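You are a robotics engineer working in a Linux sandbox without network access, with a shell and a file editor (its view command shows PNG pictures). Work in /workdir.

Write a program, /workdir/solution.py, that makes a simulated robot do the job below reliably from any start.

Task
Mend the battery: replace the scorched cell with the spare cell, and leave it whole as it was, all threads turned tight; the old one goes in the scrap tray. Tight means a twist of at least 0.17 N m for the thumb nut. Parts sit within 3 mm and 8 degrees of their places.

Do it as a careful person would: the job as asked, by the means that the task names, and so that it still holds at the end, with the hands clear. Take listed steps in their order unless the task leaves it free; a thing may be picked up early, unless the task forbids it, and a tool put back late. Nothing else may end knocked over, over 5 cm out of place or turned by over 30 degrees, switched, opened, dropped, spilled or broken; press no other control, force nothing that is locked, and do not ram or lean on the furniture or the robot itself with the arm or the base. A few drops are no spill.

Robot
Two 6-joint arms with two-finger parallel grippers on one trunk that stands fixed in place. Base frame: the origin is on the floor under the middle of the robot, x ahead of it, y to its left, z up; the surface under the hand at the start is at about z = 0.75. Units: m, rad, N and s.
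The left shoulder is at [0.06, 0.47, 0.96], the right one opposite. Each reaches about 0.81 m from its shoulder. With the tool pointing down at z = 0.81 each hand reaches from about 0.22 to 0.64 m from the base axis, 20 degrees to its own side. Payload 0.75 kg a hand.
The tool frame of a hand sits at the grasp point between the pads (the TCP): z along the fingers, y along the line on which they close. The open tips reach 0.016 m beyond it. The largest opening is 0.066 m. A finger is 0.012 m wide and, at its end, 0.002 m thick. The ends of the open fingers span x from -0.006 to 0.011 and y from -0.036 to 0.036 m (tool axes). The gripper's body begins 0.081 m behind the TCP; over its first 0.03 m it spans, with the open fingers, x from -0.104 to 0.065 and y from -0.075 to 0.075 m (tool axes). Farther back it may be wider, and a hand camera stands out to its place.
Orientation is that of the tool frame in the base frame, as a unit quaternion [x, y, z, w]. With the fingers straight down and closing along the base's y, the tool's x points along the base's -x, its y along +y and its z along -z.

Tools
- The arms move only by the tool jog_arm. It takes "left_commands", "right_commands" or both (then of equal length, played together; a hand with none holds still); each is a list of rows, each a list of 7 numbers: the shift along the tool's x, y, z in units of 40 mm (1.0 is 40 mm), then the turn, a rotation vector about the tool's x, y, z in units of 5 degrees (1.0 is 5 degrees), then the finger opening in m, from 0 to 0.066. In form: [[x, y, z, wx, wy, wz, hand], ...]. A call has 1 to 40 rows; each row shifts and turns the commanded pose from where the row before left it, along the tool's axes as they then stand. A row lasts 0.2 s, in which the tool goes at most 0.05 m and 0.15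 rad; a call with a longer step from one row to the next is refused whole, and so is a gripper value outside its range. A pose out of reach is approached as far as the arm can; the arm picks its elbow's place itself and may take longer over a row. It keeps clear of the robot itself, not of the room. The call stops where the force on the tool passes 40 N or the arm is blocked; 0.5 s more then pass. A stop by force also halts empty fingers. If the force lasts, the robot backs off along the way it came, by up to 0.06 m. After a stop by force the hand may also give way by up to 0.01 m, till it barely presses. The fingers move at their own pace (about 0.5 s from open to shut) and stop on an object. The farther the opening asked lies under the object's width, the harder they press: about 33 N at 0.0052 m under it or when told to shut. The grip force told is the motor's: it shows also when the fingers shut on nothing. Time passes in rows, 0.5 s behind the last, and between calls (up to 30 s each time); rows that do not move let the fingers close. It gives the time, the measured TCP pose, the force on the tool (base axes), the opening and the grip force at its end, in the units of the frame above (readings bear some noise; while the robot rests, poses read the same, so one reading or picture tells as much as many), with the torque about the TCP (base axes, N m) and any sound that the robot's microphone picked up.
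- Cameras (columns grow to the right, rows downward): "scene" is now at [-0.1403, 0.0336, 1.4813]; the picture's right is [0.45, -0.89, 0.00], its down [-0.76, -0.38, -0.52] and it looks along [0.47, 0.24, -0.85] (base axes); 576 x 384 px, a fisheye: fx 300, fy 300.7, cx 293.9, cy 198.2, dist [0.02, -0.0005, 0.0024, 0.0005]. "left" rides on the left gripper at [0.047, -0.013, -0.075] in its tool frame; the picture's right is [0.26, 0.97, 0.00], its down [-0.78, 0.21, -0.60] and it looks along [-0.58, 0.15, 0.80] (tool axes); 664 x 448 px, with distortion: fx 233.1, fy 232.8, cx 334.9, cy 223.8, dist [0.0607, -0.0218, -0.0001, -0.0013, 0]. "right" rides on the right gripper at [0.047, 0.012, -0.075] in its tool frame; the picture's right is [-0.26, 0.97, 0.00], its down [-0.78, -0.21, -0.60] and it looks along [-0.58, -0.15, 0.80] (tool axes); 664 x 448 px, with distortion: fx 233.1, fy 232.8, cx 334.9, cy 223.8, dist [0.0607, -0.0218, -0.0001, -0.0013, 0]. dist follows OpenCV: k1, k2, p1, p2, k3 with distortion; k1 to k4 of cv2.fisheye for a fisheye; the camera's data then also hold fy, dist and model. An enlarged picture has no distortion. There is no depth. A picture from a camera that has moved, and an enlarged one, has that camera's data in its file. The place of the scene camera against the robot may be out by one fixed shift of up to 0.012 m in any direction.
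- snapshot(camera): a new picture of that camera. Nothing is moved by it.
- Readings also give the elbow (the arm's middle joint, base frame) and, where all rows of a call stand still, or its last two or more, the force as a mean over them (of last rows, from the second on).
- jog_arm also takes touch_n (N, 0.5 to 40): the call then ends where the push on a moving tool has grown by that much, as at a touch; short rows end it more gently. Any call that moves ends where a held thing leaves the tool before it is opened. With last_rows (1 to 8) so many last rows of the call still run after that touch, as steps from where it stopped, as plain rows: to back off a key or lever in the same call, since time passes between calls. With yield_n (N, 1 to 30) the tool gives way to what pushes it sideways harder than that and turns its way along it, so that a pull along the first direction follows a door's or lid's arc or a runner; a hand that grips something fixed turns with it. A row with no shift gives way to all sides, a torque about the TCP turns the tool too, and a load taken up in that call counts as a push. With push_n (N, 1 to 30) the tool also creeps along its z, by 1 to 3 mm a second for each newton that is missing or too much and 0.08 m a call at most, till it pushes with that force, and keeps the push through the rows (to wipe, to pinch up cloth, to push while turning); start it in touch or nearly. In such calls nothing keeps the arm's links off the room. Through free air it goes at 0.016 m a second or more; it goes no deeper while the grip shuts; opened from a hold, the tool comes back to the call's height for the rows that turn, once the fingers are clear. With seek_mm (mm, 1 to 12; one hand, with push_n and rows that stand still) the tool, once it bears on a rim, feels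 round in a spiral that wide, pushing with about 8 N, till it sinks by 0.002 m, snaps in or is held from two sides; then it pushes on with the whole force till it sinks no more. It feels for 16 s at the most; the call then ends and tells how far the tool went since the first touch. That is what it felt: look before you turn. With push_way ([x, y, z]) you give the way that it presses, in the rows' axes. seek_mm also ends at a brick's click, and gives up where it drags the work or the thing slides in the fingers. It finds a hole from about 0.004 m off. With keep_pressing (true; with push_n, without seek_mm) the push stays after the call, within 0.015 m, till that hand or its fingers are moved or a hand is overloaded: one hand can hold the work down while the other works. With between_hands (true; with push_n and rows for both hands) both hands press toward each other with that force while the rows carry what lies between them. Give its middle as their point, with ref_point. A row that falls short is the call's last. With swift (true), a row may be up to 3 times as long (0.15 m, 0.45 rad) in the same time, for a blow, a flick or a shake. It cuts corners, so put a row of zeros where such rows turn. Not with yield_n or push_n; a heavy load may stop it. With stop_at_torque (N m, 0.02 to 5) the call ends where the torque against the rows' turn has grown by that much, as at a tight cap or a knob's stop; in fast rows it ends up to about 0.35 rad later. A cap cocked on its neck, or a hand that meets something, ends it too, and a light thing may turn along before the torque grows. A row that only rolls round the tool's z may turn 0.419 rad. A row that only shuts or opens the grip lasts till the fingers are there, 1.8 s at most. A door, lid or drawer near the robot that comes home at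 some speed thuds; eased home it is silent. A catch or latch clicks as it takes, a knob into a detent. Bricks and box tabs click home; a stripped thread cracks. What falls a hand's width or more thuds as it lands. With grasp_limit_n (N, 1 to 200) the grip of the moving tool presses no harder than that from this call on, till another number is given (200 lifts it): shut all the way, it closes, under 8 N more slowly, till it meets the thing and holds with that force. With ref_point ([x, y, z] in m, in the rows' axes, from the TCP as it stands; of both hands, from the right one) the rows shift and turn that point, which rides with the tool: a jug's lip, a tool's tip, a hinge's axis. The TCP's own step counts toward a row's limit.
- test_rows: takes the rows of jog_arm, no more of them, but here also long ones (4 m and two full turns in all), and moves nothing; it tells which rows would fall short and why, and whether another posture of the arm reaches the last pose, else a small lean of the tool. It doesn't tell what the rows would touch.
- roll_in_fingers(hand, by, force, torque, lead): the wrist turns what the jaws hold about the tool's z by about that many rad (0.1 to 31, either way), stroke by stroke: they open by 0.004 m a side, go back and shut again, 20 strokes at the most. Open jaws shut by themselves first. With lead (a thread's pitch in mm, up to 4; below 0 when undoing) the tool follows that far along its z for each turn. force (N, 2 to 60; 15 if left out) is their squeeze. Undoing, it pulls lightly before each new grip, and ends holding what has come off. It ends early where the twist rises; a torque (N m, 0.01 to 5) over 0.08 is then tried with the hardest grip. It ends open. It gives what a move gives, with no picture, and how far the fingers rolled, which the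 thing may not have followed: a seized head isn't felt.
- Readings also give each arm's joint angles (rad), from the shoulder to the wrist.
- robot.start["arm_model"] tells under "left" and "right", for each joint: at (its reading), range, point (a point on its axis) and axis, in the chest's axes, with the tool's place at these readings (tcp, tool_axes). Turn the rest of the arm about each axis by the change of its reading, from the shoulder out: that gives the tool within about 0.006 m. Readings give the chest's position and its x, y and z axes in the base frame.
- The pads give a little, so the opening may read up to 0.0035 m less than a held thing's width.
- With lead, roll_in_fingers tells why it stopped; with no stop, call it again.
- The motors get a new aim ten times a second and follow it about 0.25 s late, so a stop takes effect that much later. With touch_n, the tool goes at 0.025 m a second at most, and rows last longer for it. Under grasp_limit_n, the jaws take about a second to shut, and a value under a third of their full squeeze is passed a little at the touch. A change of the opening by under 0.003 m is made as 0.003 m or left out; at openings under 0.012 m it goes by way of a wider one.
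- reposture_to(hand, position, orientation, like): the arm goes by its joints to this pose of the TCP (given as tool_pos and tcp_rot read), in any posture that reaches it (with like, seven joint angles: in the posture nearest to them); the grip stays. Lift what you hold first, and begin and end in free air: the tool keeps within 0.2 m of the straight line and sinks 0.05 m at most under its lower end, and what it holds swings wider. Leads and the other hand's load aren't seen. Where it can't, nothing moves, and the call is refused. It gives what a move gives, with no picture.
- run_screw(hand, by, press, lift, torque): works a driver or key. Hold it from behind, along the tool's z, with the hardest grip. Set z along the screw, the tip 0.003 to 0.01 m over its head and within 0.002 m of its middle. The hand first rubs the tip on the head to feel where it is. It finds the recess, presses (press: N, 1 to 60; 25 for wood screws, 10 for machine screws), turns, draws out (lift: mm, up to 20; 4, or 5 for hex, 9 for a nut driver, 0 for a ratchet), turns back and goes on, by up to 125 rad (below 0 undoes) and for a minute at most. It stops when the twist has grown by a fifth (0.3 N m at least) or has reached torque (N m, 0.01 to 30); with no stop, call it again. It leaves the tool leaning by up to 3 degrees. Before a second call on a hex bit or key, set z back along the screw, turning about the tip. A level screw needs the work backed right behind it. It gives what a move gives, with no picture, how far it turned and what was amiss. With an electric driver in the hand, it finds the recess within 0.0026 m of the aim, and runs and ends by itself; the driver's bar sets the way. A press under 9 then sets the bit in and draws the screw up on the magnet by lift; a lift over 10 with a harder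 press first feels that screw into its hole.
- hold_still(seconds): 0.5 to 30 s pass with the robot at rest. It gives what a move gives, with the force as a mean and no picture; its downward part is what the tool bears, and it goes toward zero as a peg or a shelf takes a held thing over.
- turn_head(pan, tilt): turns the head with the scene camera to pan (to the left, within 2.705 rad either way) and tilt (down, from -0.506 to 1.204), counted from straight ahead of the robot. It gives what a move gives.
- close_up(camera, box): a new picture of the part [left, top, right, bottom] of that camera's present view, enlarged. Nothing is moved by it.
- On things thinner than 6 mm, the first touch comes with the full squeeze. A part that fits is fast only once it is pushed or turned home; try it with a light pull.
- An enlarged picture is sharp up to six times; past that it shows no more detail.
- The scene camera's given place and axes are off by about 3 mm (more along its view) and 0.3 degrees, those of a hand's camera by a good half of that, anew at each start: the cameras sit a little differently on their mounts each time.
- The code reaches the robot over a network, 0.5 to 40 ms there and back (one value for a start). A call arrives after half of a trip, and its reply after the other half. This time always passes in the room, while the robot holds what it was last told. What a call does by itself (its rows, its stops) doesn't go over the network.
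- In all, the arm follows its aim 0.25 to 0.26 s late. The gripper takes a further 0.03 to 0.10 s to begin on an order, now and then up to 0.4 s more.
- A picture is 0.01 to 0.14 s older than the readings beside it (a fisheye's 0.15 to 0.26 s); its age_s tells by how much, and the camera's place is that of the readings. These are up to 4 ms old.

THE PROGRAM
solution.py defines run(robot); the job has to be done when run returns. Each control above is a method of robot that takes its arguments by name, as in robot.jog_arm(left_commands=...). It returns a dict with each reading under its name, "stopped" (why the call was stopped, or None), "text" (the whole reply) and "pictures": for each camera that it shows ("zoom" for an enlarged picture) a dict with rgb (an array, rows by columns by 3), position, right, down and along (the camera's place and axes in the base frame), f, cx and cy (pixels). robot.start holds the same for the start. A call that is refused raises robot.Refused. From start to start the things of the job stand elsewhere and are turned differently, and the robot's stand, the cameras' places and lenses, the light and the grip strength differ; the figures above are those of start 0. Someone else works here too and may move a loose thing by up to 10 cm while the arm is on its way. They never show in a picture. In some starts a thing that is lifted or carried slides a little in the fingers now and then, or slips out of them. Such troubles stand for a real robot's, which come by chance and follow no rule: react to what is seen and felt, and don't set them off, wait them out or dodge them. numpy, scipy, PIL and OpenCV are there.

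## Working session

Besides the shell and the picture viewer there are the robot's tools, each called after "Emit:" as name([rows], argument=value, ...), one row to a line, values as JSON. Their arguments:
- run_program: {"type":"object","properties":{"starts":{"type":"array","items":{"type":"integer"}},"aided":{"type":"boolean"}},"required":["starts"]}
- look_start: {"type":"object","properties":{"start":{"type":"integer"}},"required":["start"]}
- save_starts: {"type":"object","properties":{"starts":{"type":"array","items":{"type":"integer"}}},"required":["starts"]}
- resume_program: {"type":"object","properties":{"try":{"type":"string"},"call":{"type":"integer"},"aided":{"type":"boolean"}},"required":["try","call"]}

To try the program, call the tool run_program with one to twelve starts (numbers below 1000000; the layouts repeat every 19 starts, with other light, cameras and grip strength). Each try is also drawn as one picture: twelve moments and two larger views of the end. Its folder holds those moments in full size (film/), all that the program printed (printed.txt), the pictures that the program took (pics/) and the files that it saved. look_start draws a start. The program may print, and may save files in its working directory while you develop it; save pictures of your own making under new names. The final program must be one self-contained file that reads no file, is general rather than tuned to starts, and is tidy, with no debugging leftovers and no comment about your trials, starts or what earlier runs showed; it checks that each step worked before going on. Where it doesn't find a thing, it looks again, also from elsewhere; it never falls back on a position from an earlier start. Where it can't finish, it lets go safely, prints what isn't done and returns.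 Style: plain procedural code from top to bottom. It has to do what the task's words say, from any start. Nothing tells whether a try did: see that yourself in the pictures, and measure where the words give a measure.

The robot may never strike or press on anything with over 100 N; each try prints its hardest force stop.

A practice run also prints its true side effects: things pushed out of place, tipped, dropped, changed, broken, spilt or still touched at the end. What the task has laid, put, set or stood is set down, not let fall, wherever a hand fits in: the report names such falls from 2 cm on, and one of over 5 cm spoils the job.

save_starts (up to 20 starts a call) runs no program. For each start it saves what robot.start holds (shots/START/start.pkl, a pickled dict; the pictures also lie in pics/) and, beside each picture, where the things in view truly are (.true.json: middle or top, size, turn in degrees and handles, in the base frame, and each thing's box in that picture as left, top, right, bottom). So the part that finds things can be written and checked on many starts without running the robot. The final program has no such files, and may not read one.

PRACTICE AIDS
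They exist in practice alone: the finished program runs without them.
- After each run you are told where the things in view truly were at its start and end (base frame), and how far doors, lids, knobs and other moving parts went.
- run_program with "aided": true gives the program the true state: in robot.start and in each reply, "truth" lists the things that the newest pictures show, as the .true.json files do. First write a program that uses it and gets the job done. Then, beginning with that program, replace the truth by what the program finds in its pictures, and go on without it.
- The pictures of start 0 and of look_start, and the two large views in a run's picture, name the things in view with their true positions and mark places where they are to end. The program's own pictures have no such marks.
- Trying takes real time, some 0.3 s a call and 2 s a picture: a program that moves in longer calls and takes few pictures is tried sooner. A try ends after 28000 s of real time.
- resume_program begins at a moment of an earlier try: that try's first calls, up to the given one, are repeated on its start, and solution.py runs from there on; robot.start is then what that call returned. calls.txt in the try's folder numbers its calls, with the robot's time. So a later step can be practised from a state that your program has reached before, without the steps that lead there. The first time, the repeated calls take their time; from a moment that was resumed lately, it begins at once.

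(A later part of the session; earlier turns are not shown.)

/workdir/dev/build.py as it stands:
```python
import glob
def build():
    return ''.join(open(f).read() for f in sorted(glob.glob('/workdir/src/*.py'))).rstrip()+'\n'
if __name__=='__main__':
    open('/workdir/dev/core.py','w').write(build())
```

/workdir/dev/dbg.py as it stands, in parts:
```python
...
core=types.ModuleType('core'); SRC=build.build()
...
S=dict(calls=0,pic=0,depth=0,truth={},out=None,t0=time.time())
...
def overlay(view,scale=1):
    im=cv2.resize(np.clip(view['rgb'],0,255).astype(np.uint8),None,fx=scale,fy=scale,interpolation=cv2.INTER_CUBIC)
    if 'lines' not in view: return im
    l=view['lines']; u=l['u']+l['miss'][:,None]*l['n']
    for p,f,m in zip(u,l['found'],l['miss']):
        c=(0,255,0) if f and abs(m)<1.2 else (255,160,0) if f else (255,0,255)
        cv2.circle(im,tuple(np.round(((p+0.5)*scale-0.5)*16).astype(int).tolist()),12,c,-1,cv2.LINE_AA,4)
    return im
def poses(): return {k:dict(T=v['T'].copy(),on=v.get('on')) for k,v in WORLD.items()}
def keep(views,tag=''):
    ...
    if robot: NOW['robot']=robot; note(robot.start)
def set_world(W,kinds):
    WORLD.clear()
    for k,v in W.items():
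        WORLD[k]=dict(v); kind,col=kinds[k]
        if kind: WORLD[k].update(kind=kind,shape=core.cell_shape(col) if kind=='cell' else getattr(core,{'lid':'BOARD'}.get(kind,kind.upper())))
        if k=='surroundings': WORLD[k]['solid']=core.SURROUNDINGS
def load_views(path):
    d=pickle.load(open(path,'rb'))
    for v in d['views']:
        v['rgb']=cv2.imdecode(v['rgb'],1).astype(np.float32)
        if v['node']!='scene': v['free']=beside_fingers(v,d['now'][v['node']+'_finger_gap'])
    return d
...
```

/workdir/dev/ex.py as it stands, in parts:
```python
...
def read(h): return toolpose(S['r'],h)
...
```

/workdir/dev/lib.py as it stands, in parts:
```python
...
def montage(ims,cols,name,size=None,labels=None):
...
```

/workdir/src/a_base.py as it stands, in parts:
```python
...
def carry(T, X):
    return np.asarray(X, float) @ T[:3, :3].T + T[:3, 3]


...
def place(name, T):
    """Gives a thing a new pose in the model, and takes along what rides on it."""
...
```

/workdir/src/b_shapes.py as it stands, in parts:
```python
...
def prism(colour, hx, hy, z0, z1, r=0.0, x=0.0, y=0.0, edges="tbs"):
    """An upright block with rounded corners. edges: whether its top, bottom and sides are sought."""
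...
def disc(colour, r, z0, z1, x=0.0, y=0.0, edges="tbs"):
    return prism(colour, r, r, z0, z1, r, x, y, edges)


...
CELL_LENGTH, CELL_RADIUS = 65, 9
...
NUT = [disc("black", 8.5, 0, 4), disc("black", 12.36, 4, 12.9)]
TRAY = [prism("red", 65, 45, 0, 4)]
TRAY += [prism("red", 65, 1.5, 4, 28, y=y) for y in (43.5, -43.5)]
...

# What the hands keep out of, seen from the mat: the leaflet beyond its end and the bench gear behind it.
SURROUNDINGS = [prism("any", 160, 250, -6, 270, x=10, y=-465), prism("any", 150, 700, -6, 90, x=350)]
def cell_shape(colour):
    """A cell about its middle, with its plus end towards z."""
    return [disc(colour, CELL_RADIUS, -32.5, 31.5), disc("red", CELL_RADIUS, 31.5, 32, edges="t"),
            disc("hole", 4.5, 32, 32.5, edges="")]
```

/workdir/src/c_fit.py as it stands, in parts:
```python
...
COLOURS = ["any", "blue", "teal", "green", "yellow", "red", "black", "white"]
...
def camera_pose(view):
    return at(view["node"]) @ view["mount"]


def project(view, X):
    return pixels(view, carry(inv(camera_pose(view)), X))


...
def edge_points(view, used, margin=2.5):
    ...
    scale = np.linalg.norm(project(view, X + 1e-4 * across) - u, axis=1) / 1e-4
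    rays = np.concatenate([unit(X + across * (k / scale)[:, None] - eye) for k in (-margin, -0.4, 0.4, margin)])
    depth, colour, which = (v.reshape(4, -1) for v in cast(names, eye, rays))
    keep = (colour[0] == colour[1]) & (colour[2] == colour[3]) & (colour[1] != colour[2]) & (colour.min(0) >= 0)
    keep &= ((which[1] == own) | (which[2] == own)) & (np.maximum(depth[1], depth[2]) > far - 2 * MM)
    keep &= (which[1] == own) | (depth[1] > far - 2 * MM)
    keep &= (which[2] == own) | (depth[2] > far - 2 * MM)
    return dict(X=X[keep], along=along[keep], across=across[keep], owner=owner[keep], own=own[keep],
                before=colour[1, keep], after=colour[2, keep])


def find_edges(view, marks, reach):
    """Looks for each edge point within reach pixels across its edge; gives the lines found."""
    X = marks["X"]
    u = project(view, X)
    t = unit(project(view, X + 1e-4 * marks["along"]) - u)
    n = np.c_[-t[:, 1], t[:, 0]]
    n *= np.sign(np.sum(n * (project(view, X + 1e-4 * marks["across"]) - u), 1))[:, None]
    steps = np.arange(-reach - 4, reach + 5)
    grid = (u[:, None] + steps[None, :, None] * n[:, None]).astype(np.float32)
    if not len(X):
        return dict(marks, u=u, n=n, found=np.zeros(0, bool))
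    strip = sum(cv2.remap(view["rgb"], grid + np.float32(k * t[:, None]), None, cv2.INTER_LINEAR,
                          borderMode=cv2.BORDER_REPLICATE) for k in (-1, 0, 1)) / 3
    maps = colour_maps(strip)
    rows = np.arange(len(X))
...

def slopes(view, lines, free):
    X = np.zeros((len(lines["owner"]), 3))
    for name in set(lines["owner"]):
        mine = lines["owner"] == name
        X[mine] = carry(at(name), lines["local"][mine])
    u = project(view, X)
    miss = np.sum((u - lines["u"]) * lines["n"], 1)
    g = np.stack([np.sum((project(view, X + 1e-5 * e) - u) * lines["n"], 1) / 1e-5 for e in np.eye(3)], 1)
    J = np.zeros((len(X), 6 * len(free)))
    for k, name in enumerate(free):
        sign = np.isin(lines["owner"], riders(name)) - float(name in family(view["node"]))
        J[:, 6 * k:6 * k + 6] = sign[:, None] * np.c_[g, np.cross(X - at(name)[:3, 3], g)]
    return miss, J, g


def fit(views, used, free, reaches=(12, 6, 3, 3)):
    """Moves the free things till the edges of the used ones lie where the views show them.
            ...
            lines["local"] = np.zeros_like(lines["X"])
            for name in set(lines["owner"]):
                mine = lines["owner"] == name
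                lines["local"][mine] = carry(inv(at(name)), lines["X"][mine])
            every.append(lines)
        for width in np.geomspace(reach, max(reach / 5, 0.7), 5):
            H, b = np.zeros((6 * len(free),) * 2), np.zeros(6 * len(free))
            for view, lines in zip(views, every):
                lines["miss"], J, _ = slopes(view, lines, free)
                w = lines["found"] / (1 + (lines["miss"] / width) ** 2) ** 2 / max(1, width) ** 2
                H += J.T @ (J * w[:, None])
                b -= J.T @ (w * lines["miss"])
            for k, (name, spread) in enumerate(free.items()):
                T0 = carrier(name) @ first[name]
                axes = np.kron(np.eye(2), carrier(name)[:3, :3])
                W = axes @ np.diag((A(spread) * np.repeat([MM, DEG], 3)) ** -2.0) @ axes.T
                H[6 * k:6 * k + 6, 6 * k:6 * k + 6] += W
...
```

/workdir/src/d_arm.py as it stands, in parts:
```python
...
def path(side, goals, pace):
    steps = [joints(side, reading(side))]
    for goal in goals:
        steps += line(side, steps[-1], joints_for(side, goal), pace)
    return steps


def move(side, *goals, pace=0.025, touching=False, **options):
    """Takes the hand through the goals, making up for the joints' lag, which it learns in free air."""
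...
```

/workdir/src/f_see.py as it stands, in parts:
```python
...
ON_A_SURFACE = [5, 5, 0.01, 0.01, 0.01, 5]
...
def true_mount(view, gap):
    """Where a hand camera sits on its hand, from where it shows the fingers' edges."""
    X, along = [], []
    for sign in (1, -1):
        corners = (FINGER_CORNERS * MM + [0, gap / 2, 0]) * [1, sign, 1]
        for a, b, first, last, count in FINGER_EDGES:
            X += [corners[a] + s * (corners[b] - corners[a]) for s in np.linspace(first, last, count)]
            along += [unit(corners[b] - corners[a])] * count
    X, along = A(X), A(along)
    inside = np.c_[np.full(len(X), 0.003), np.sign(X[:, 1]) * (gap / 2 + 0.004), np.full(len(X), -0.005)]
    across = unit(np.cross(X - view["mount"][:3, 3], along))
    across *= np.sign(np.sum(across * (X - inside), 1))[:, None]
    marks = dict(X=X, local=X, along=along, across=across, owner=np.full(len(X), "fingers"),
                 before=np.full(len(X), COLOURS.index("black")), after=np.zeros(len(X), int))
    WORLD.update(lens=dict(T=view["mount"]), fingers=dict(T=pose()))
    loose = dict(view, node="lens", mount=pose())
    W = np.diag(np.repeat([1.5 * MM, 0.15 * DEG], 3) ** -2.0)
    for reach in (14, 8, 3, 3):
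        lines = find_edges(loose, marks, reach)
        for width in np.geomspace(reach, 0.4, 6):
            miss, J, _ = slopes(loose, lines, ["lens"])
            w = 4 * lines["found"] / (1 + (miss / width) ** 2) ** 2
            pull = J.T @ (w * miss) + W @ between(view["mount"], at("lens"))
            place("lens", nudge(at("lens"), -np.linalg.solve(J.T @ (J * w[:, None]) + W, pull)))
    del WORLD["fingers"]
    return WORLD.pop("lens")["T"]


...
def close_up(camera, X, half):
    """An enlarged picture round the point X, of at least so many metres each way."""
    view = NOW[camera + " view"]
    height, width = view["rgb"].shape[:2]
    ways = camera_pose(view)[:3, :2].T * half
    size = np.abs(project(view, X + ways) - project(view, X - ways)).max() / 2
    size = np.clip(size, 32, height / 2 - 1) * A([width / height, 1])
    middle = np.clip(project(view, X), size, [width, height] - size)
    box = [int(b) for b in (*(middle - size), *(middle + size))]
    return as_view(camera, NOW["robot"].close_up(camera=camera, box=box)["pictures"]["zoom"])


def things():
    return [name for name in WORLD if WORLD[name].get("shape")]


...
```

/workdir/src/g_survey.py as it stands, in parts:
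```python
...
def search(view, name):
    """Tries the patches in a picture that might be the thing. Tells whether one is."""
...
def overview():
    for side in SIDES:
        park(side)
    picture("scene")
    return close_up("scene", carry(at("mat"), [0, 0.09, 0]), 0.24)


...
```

View /workdir/pics/m.png

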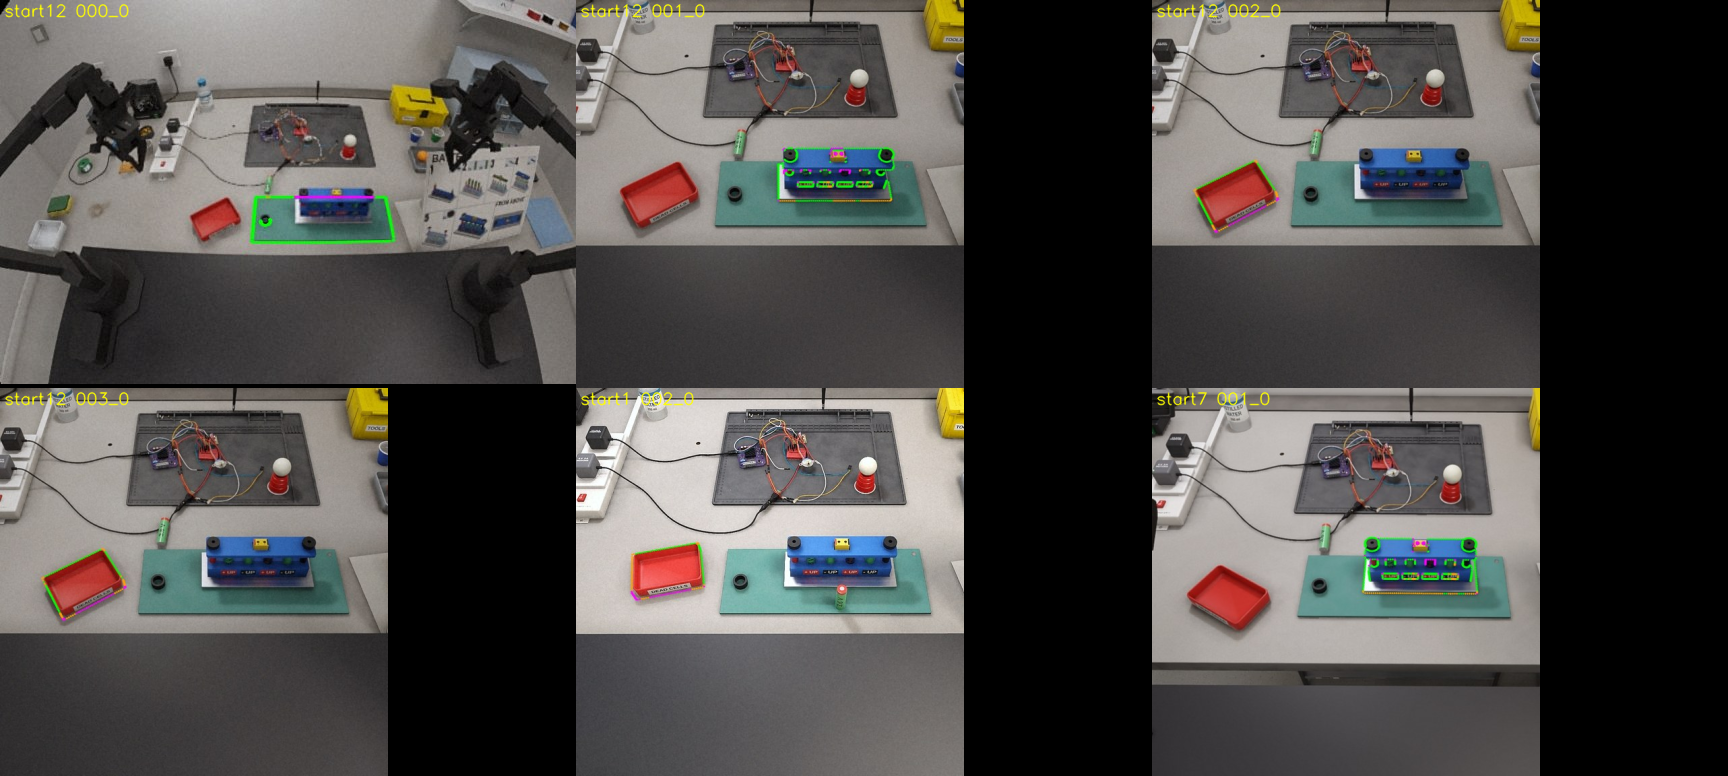

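View /workdir/pics/m2.png

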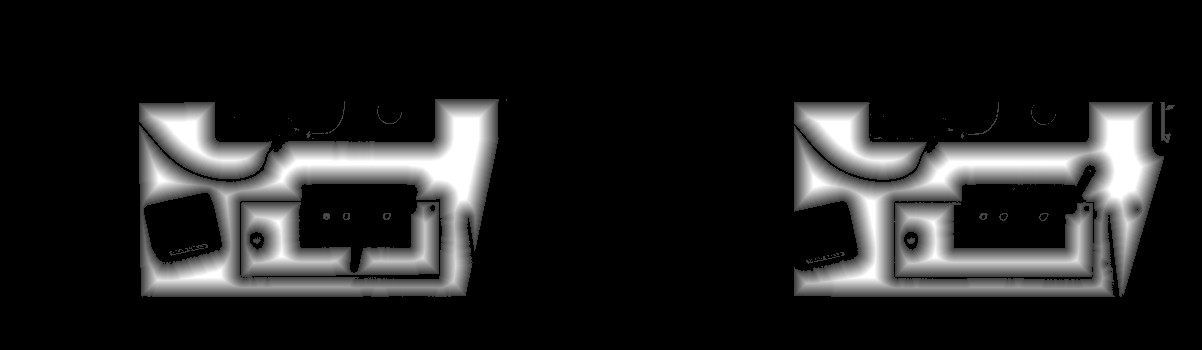

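```bash
cd /workdir; python3 - <<'E'
import sys; sys.path.insert(0,'dev')
from dbg import *; import lib
ims=[]
def raw(run,n,i=0): return np.uint8(load_views(f'runs/{run}/ov/{n:03d}.pkl')['views'][i]['rgb'])
for run,n in (('014_start12',7),('014_start12',15),('014_start12',18)):
    ims.append(cv2.imread(f'runs/{run}/ov/{n:03d}_0.jpg')[...,::-1])
ims.append(raw('014_start7',7)); ims.append(raw('014_start12',14)); ims.append(cv2.imread(f'runs/014_start1/ov/003_0.jpg')[...,::-1])
lib.montage(ims,3,'pics/m.png',size=(664,480))
E
```

```text
(no output)
```

View /workdir/pics/m.png

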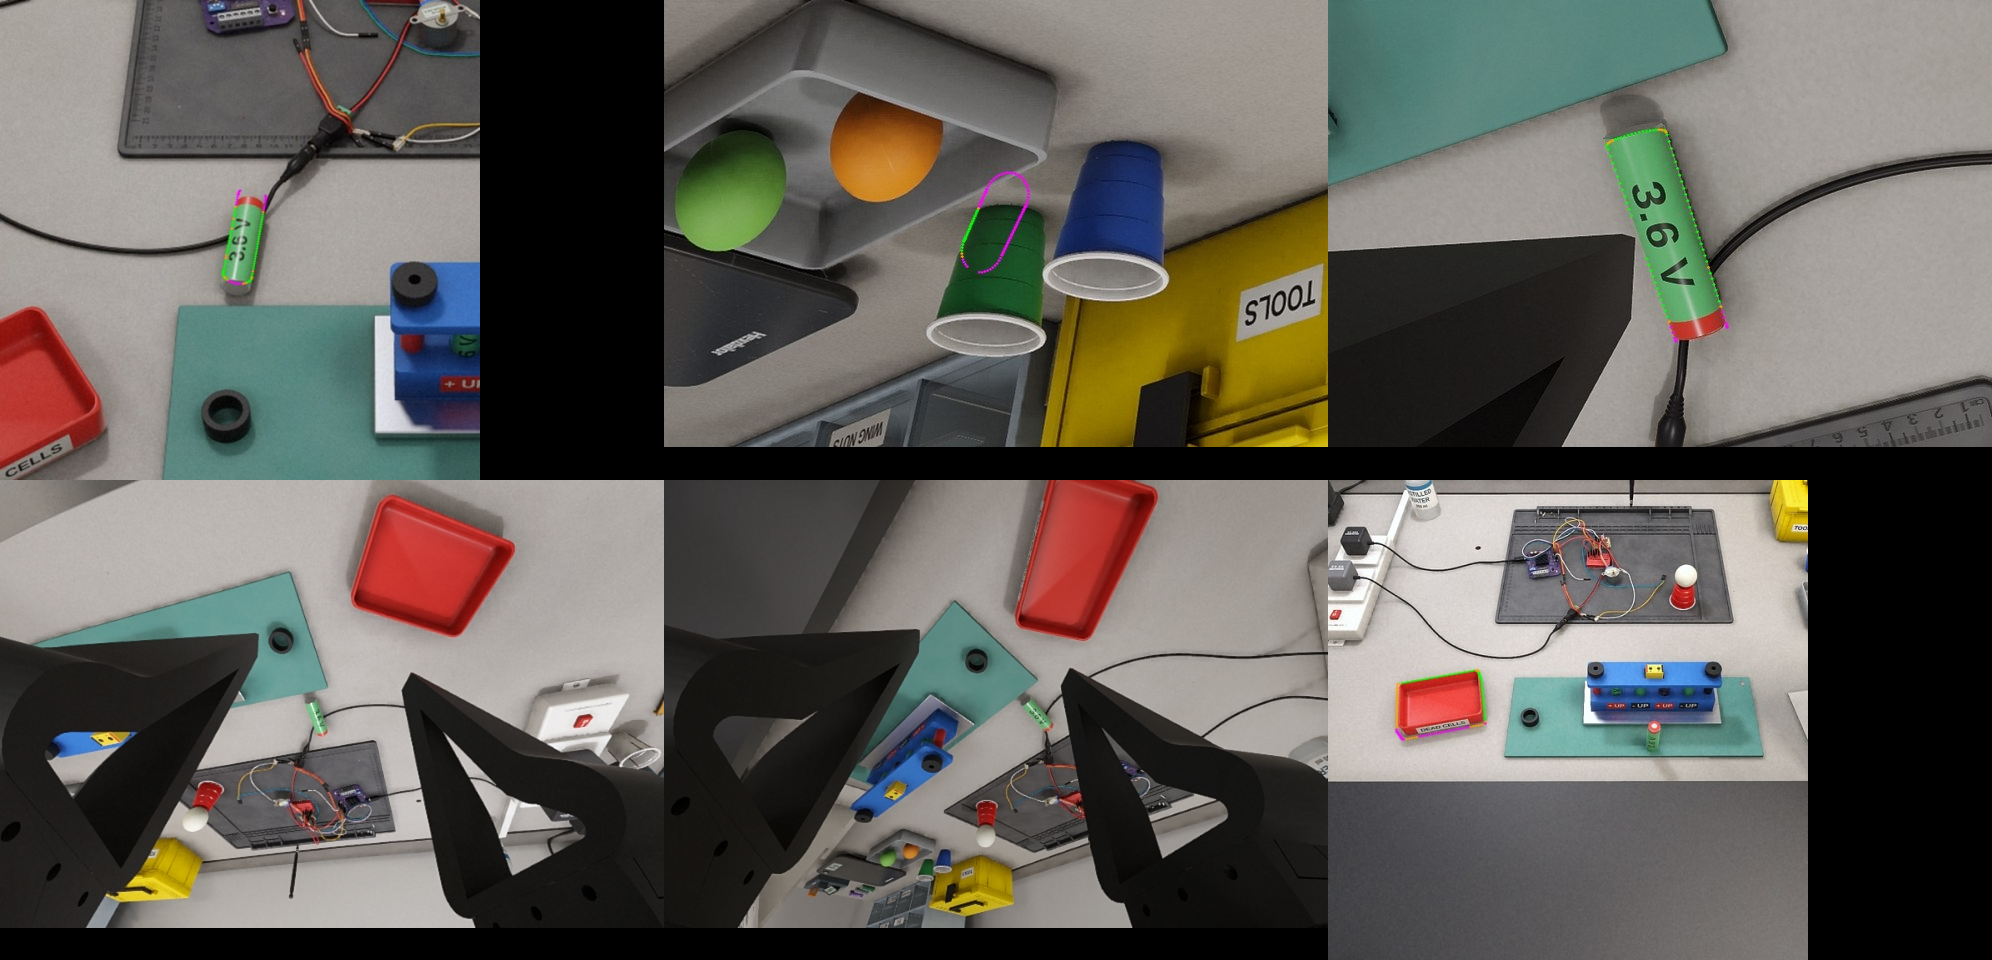

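```bash
cd /workdir; python3 - <<'E'
p='src/b_shapes.py'; s=open(p).read()
a=s.index('TRAY = ['); b=s.index('# What the hands keep out of')
s=s[:a]+'''TRAY = [prism("red", 62, 42, 0, 4, 6, edges="")]
TRAY += [prism("red", 58, 1.5, 4, 28, y=y, edges="t") for y in (43.5, -43.5)]
TRAY += [prism("red", 1.5, 38, 4, 28, x=x, edges="t") for x in (63.5, -63.5)]
TRAY += [disc("hole", 6, 4, 28, x, y, edges="") for x in (59, -59) for y in (39, -39)]
'''+s[b:]
a=s.index('    return [disc(colour, CELL_RADIUS')
s=s[:a]+'''    return [disc(colour, CELL_RADIUS, -31, 26), disc("red", CELL_RADIUS, 26, 31.5),
            disc("any", CELL_RADIUS, -32.5, -31), disc("hole", 5, 31.5, 32.5, edges="")]


'''
open(p,'w').write(s)
p='src/c_fit.py'; s=open(p).read()
s=s.replace('''before=colour[1, keep], after=colour[2, keep])''','''before=colour[1, keep], after=colour[2, keep], grain=np.maximum(1, scale[keep] * 0.3 * MM))''')
s=s.replace('''    u = project(view, X)
    miss = np.sum((u - lines["u"]) * lines["n"], 1)
    g = np.stack([np.sum((project(view, X + 1e-5 * e) - u) * lines["n"], 1) / 1e-5 for e in np.eye(3)], 1)
''','''    u, n = project(view, X), lines["n"] / lines["grain"][:, None]
    miss = np.sum((u - lines["u"]) * n, 1)
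    g = np.stack([np.sum((project(view, X + 1e-5 * e) - u) * n, 1) / 1e-5 for e in np.eye(3)], 1)
''')
s=s.replace('''def slopes(view, lines, free):
''','''def slopes(view, lines, free):
    """How far each edge point misses its line, in grains, and how that changes as the free things move."""
''')
s=s.replace("    return miss, J, g\n","    return miss, J\n").replace('lines["miss"], J, _ = slopes','lines["miss"], J = slopes')
open(p,'w').write(s)
p='src/f_see.py'; s=open(p).read()
s=s.replace('miss, J, _ = slopes','miss, J = slopes').replace('''after=np.zeros(len(X), int))''','''after=np.zeros(len(X), int), grain=np.ones(len(X)))''')
s=s.replace('''    size = np.clip(size, 32, height / 2 - 1) * A([width / height, 1])''','''    size = np.clip(size, 32, height / 2 - 1) * A([1 if camera == "scene" else width / height, 1])''')
open(p,'w').write(s)
p='src/g_survey.py'; s=open(p).read()
s=s.replace('[0, 0.09, 0]), 0.24)','[0, 0.11, 0]), 0.37)')
open(p,'w').write(s)
p='dev/dbg.py'; s=open(p).read()
s=s.replace("u=l['u']+l['miss'][:,None]*l['n']","u=l['u']+(l['miss']*l['grain'])[:,None]*l['n']")
s=s.replace("def poses(): return {k:dict(T=v['T'].copy(),on=v.get('on')) for k,v in WORLD.items()}","def poses(): return {k:dict(T=v['T'].copy(),on=v.get('on'),kind=v.get('kind'),col=v['shape'][0]['colour'] if v.get('shape') else None) for k,v in WORLD.items()}")
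s=s.replace("def set_world(W,kinds):","def set_world(W,kinds=None):").replace("kind,col=kinds[k]","kind,col=kinds[k] if kinds else (v['kind'],v['col']) if 'kind' in v else ({'board':'lid'}.get(k,'nut' if 'nut' in k else 'cell' if 'cell' in k else k if k in('mat','holder','cover','tray') else None),'green')")
s+='''
def residuals(views,acc):
    """mean outward miss in mm per owner, piece, edge class"""
    first={}; n=0
    for name in things(): first[name]=n; n+=len(WORLD[name]['shape'])
    for v in views:
        l=v['lines']; eye=camera_pose(v)[:3,3]
        for i in np.flatnonzero(l['found']):
            name=l['owner'][i]; k=l['own'][i]-first[name]; pc=WORLD[name]['shape'][k]; p=l['local'][i]; R=at(name)[:3,:3]
            X=carry(at(name),p); sc=np.linalg.norm(project(v,X+1e-4*l['across'][i])-project(v,X))/1e-4
            ac=l['across'][i]@R; d=p-pc['middle']; sg=np.sign(ac@d)
            m=-sg*l['miss'][i]*l['grain'][i]/sc/MM
            cls='s' if abs((l['along'][i]@R)[2])>0.5 else 't' if d[2]>0 else 'b'
            if pc['r']<pc['half'][:2].max()-1e-6 and cls!='s': j=np.argmax(np.abs(d[:2])-pc['half'][:2]); cls+='xy'[j]+('+' if d[j]>0 else '-')
            acc.setdefault((WORLD[name]['kind'],k,cls,COLOURS[l['before'][i] if sg>0 else l['after'][i]]+'/'+COLOURS[l['after'][i] if sg>0 else l['before'][i]]),[]).append((m,sg*ac[2],sc*MM))
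def show_residuals(acc,kinds=None,least=8):
    for k in sorted(acc):
        a=A(acc[k])
        if len(a)>=least and (not kinds or k[0] in kinds): print(*k,'n',len(a),'out %.2f iqr %.2f zshare %.2f px/mm %.1f'%(np.median(a[:,0]),np.subtract(*np.percentile(a[:,0],[75,25])),a[:,1].mean(),a[:,2].mean()))
'''
open(p,'w').write(s)
E
python3 - <<'E'
import sys; sys.path.insert(0,'dev')
from dbg import *; import lib, dbg
dbg.S['out']=sys.stdout; dbg.keep=lambda *a:0
ims=[]; acc={}
for run,n,name in (('014_start12',2,'tray'),('014_start7',2,'tray'),('014_start1',2,'tray'),('014_start7',8,'tray'),('014_start12',7,'spare cell'),('014_start12',18,'spare cell'),('014_start1',4,'spare cell'),('014_start6',4,'spare cell'),('014_start6',3,'spare cell')):
    try: d=load_views(f'runs/{run}/ov/{n:03d}.pkl')
    except Exception as e: print(run,n,e); continue
    set_world(d['world']); v=d['views'][0]; place(name,NOWHERE)
    core.close_up=lambda *a: v
    print(run,n,d['tag'],search(v,name)); fit([v],[name],{name:ON_A_SURFACE},(5,3)); residuals([v],acc); ims.append(overlay(v))
show_residuals(acc); lib.montage(ims,3,'pics/m.png',size=(576,448))
E
```

```text
   0    0.0 guess#0 tray True (315.9 226.9 750.0 | z-axis az -63 pol 0.0, x az 123.0) tray 65/68
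014_start12 2 tray True
   0    0.0 guess#0 tray True (383.6 351.7 750.0 | z-axis az -34 pol 0.0, x az 59.0) tray 46/46
014_start7 2 tray True
   0    0.0 guess#0 tray True (338.5 278.8 750.0 | z-axis az 91 pol 0.0, x az 102.3) tray 47/47
014_start1 2 tray True
   0    0.0 guess#0 tray True (385.3 349.2 750.0 | z-axis az -46 pol 0.0, x az 58.8) tray 51/80
014_start7 8 tray True
   0    0.0 guess#0 spare cell True (448.0 79.7 759.0 | z-axis az -5 pol 90.0, x az -1.9) spare 105/155
014_start12 7 spare cell True
   0    0.0 guess#0 spare cell False (0.0 0.0 9000.0 | z-axis az -98 pol 0.0, x az 0.0) 
014_start12 18 spare cell False
014_start1 4 right False
   0    0.0 guess#0 spare cell True (409.1 -300.3 782.5 | z-axis az -171 pol 0.0, x az 2.0) spare 80/101
014_start6 4 right True
   0    0.0 guess#0 spare cell True (410.3 -301.0 782.5 | z-axis az -92 pol 0.0, x az 4.7) spare 87/102
014_start6 3 tray True
cell 0 b green/any n 18 out 1.93 iqr 1.30 zshare -0.52 px/mm 1.6
cell 0 s green/any n 111 out -0.22 iqr 0.46 zshare 0.00 px/mm 1.4
cell 0 t green/red n 36 out -0.13 iqr 0.16 zshare 0.66 px/mm 1.4
cell 1 b green/red n 14 out -0.12 iqr 0.10 zshare 0.68 px/mm 1.9
cell 1 b red/any n 15 out -0.15 iqr 0.61 zshare -0.01 px/mm 1.0
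cell 1 b red/green n 22 out 0.14 iqr 0.21 zshare -0.65 px/mm 1.1
cell 1 t red/any n 69 out 0.16 iqr 0.47 zshare 0.39 px/mm 1.5
cell 2 t any/green n 13 out -2.01 iqr 0.23 zshare 0.73 px/mm 2.0
tray 1 ty+ red/any n 29 out -0.06 iqr 0.04 zshare 0.11 px/mm 1.7
tray 2 ty- red/any n 106 out -0.02 iqr 1.36 zshare 0.46 px/mm 0.8
tray 3 tx+ red/any n 85 out -0.01 iqr 0.28 zshare 0.38 px/mm 0.9
tray 4 tx- red/any n 20 out -1.25 iqr 0.16 zshare 0.16 px/mm 0.8
```

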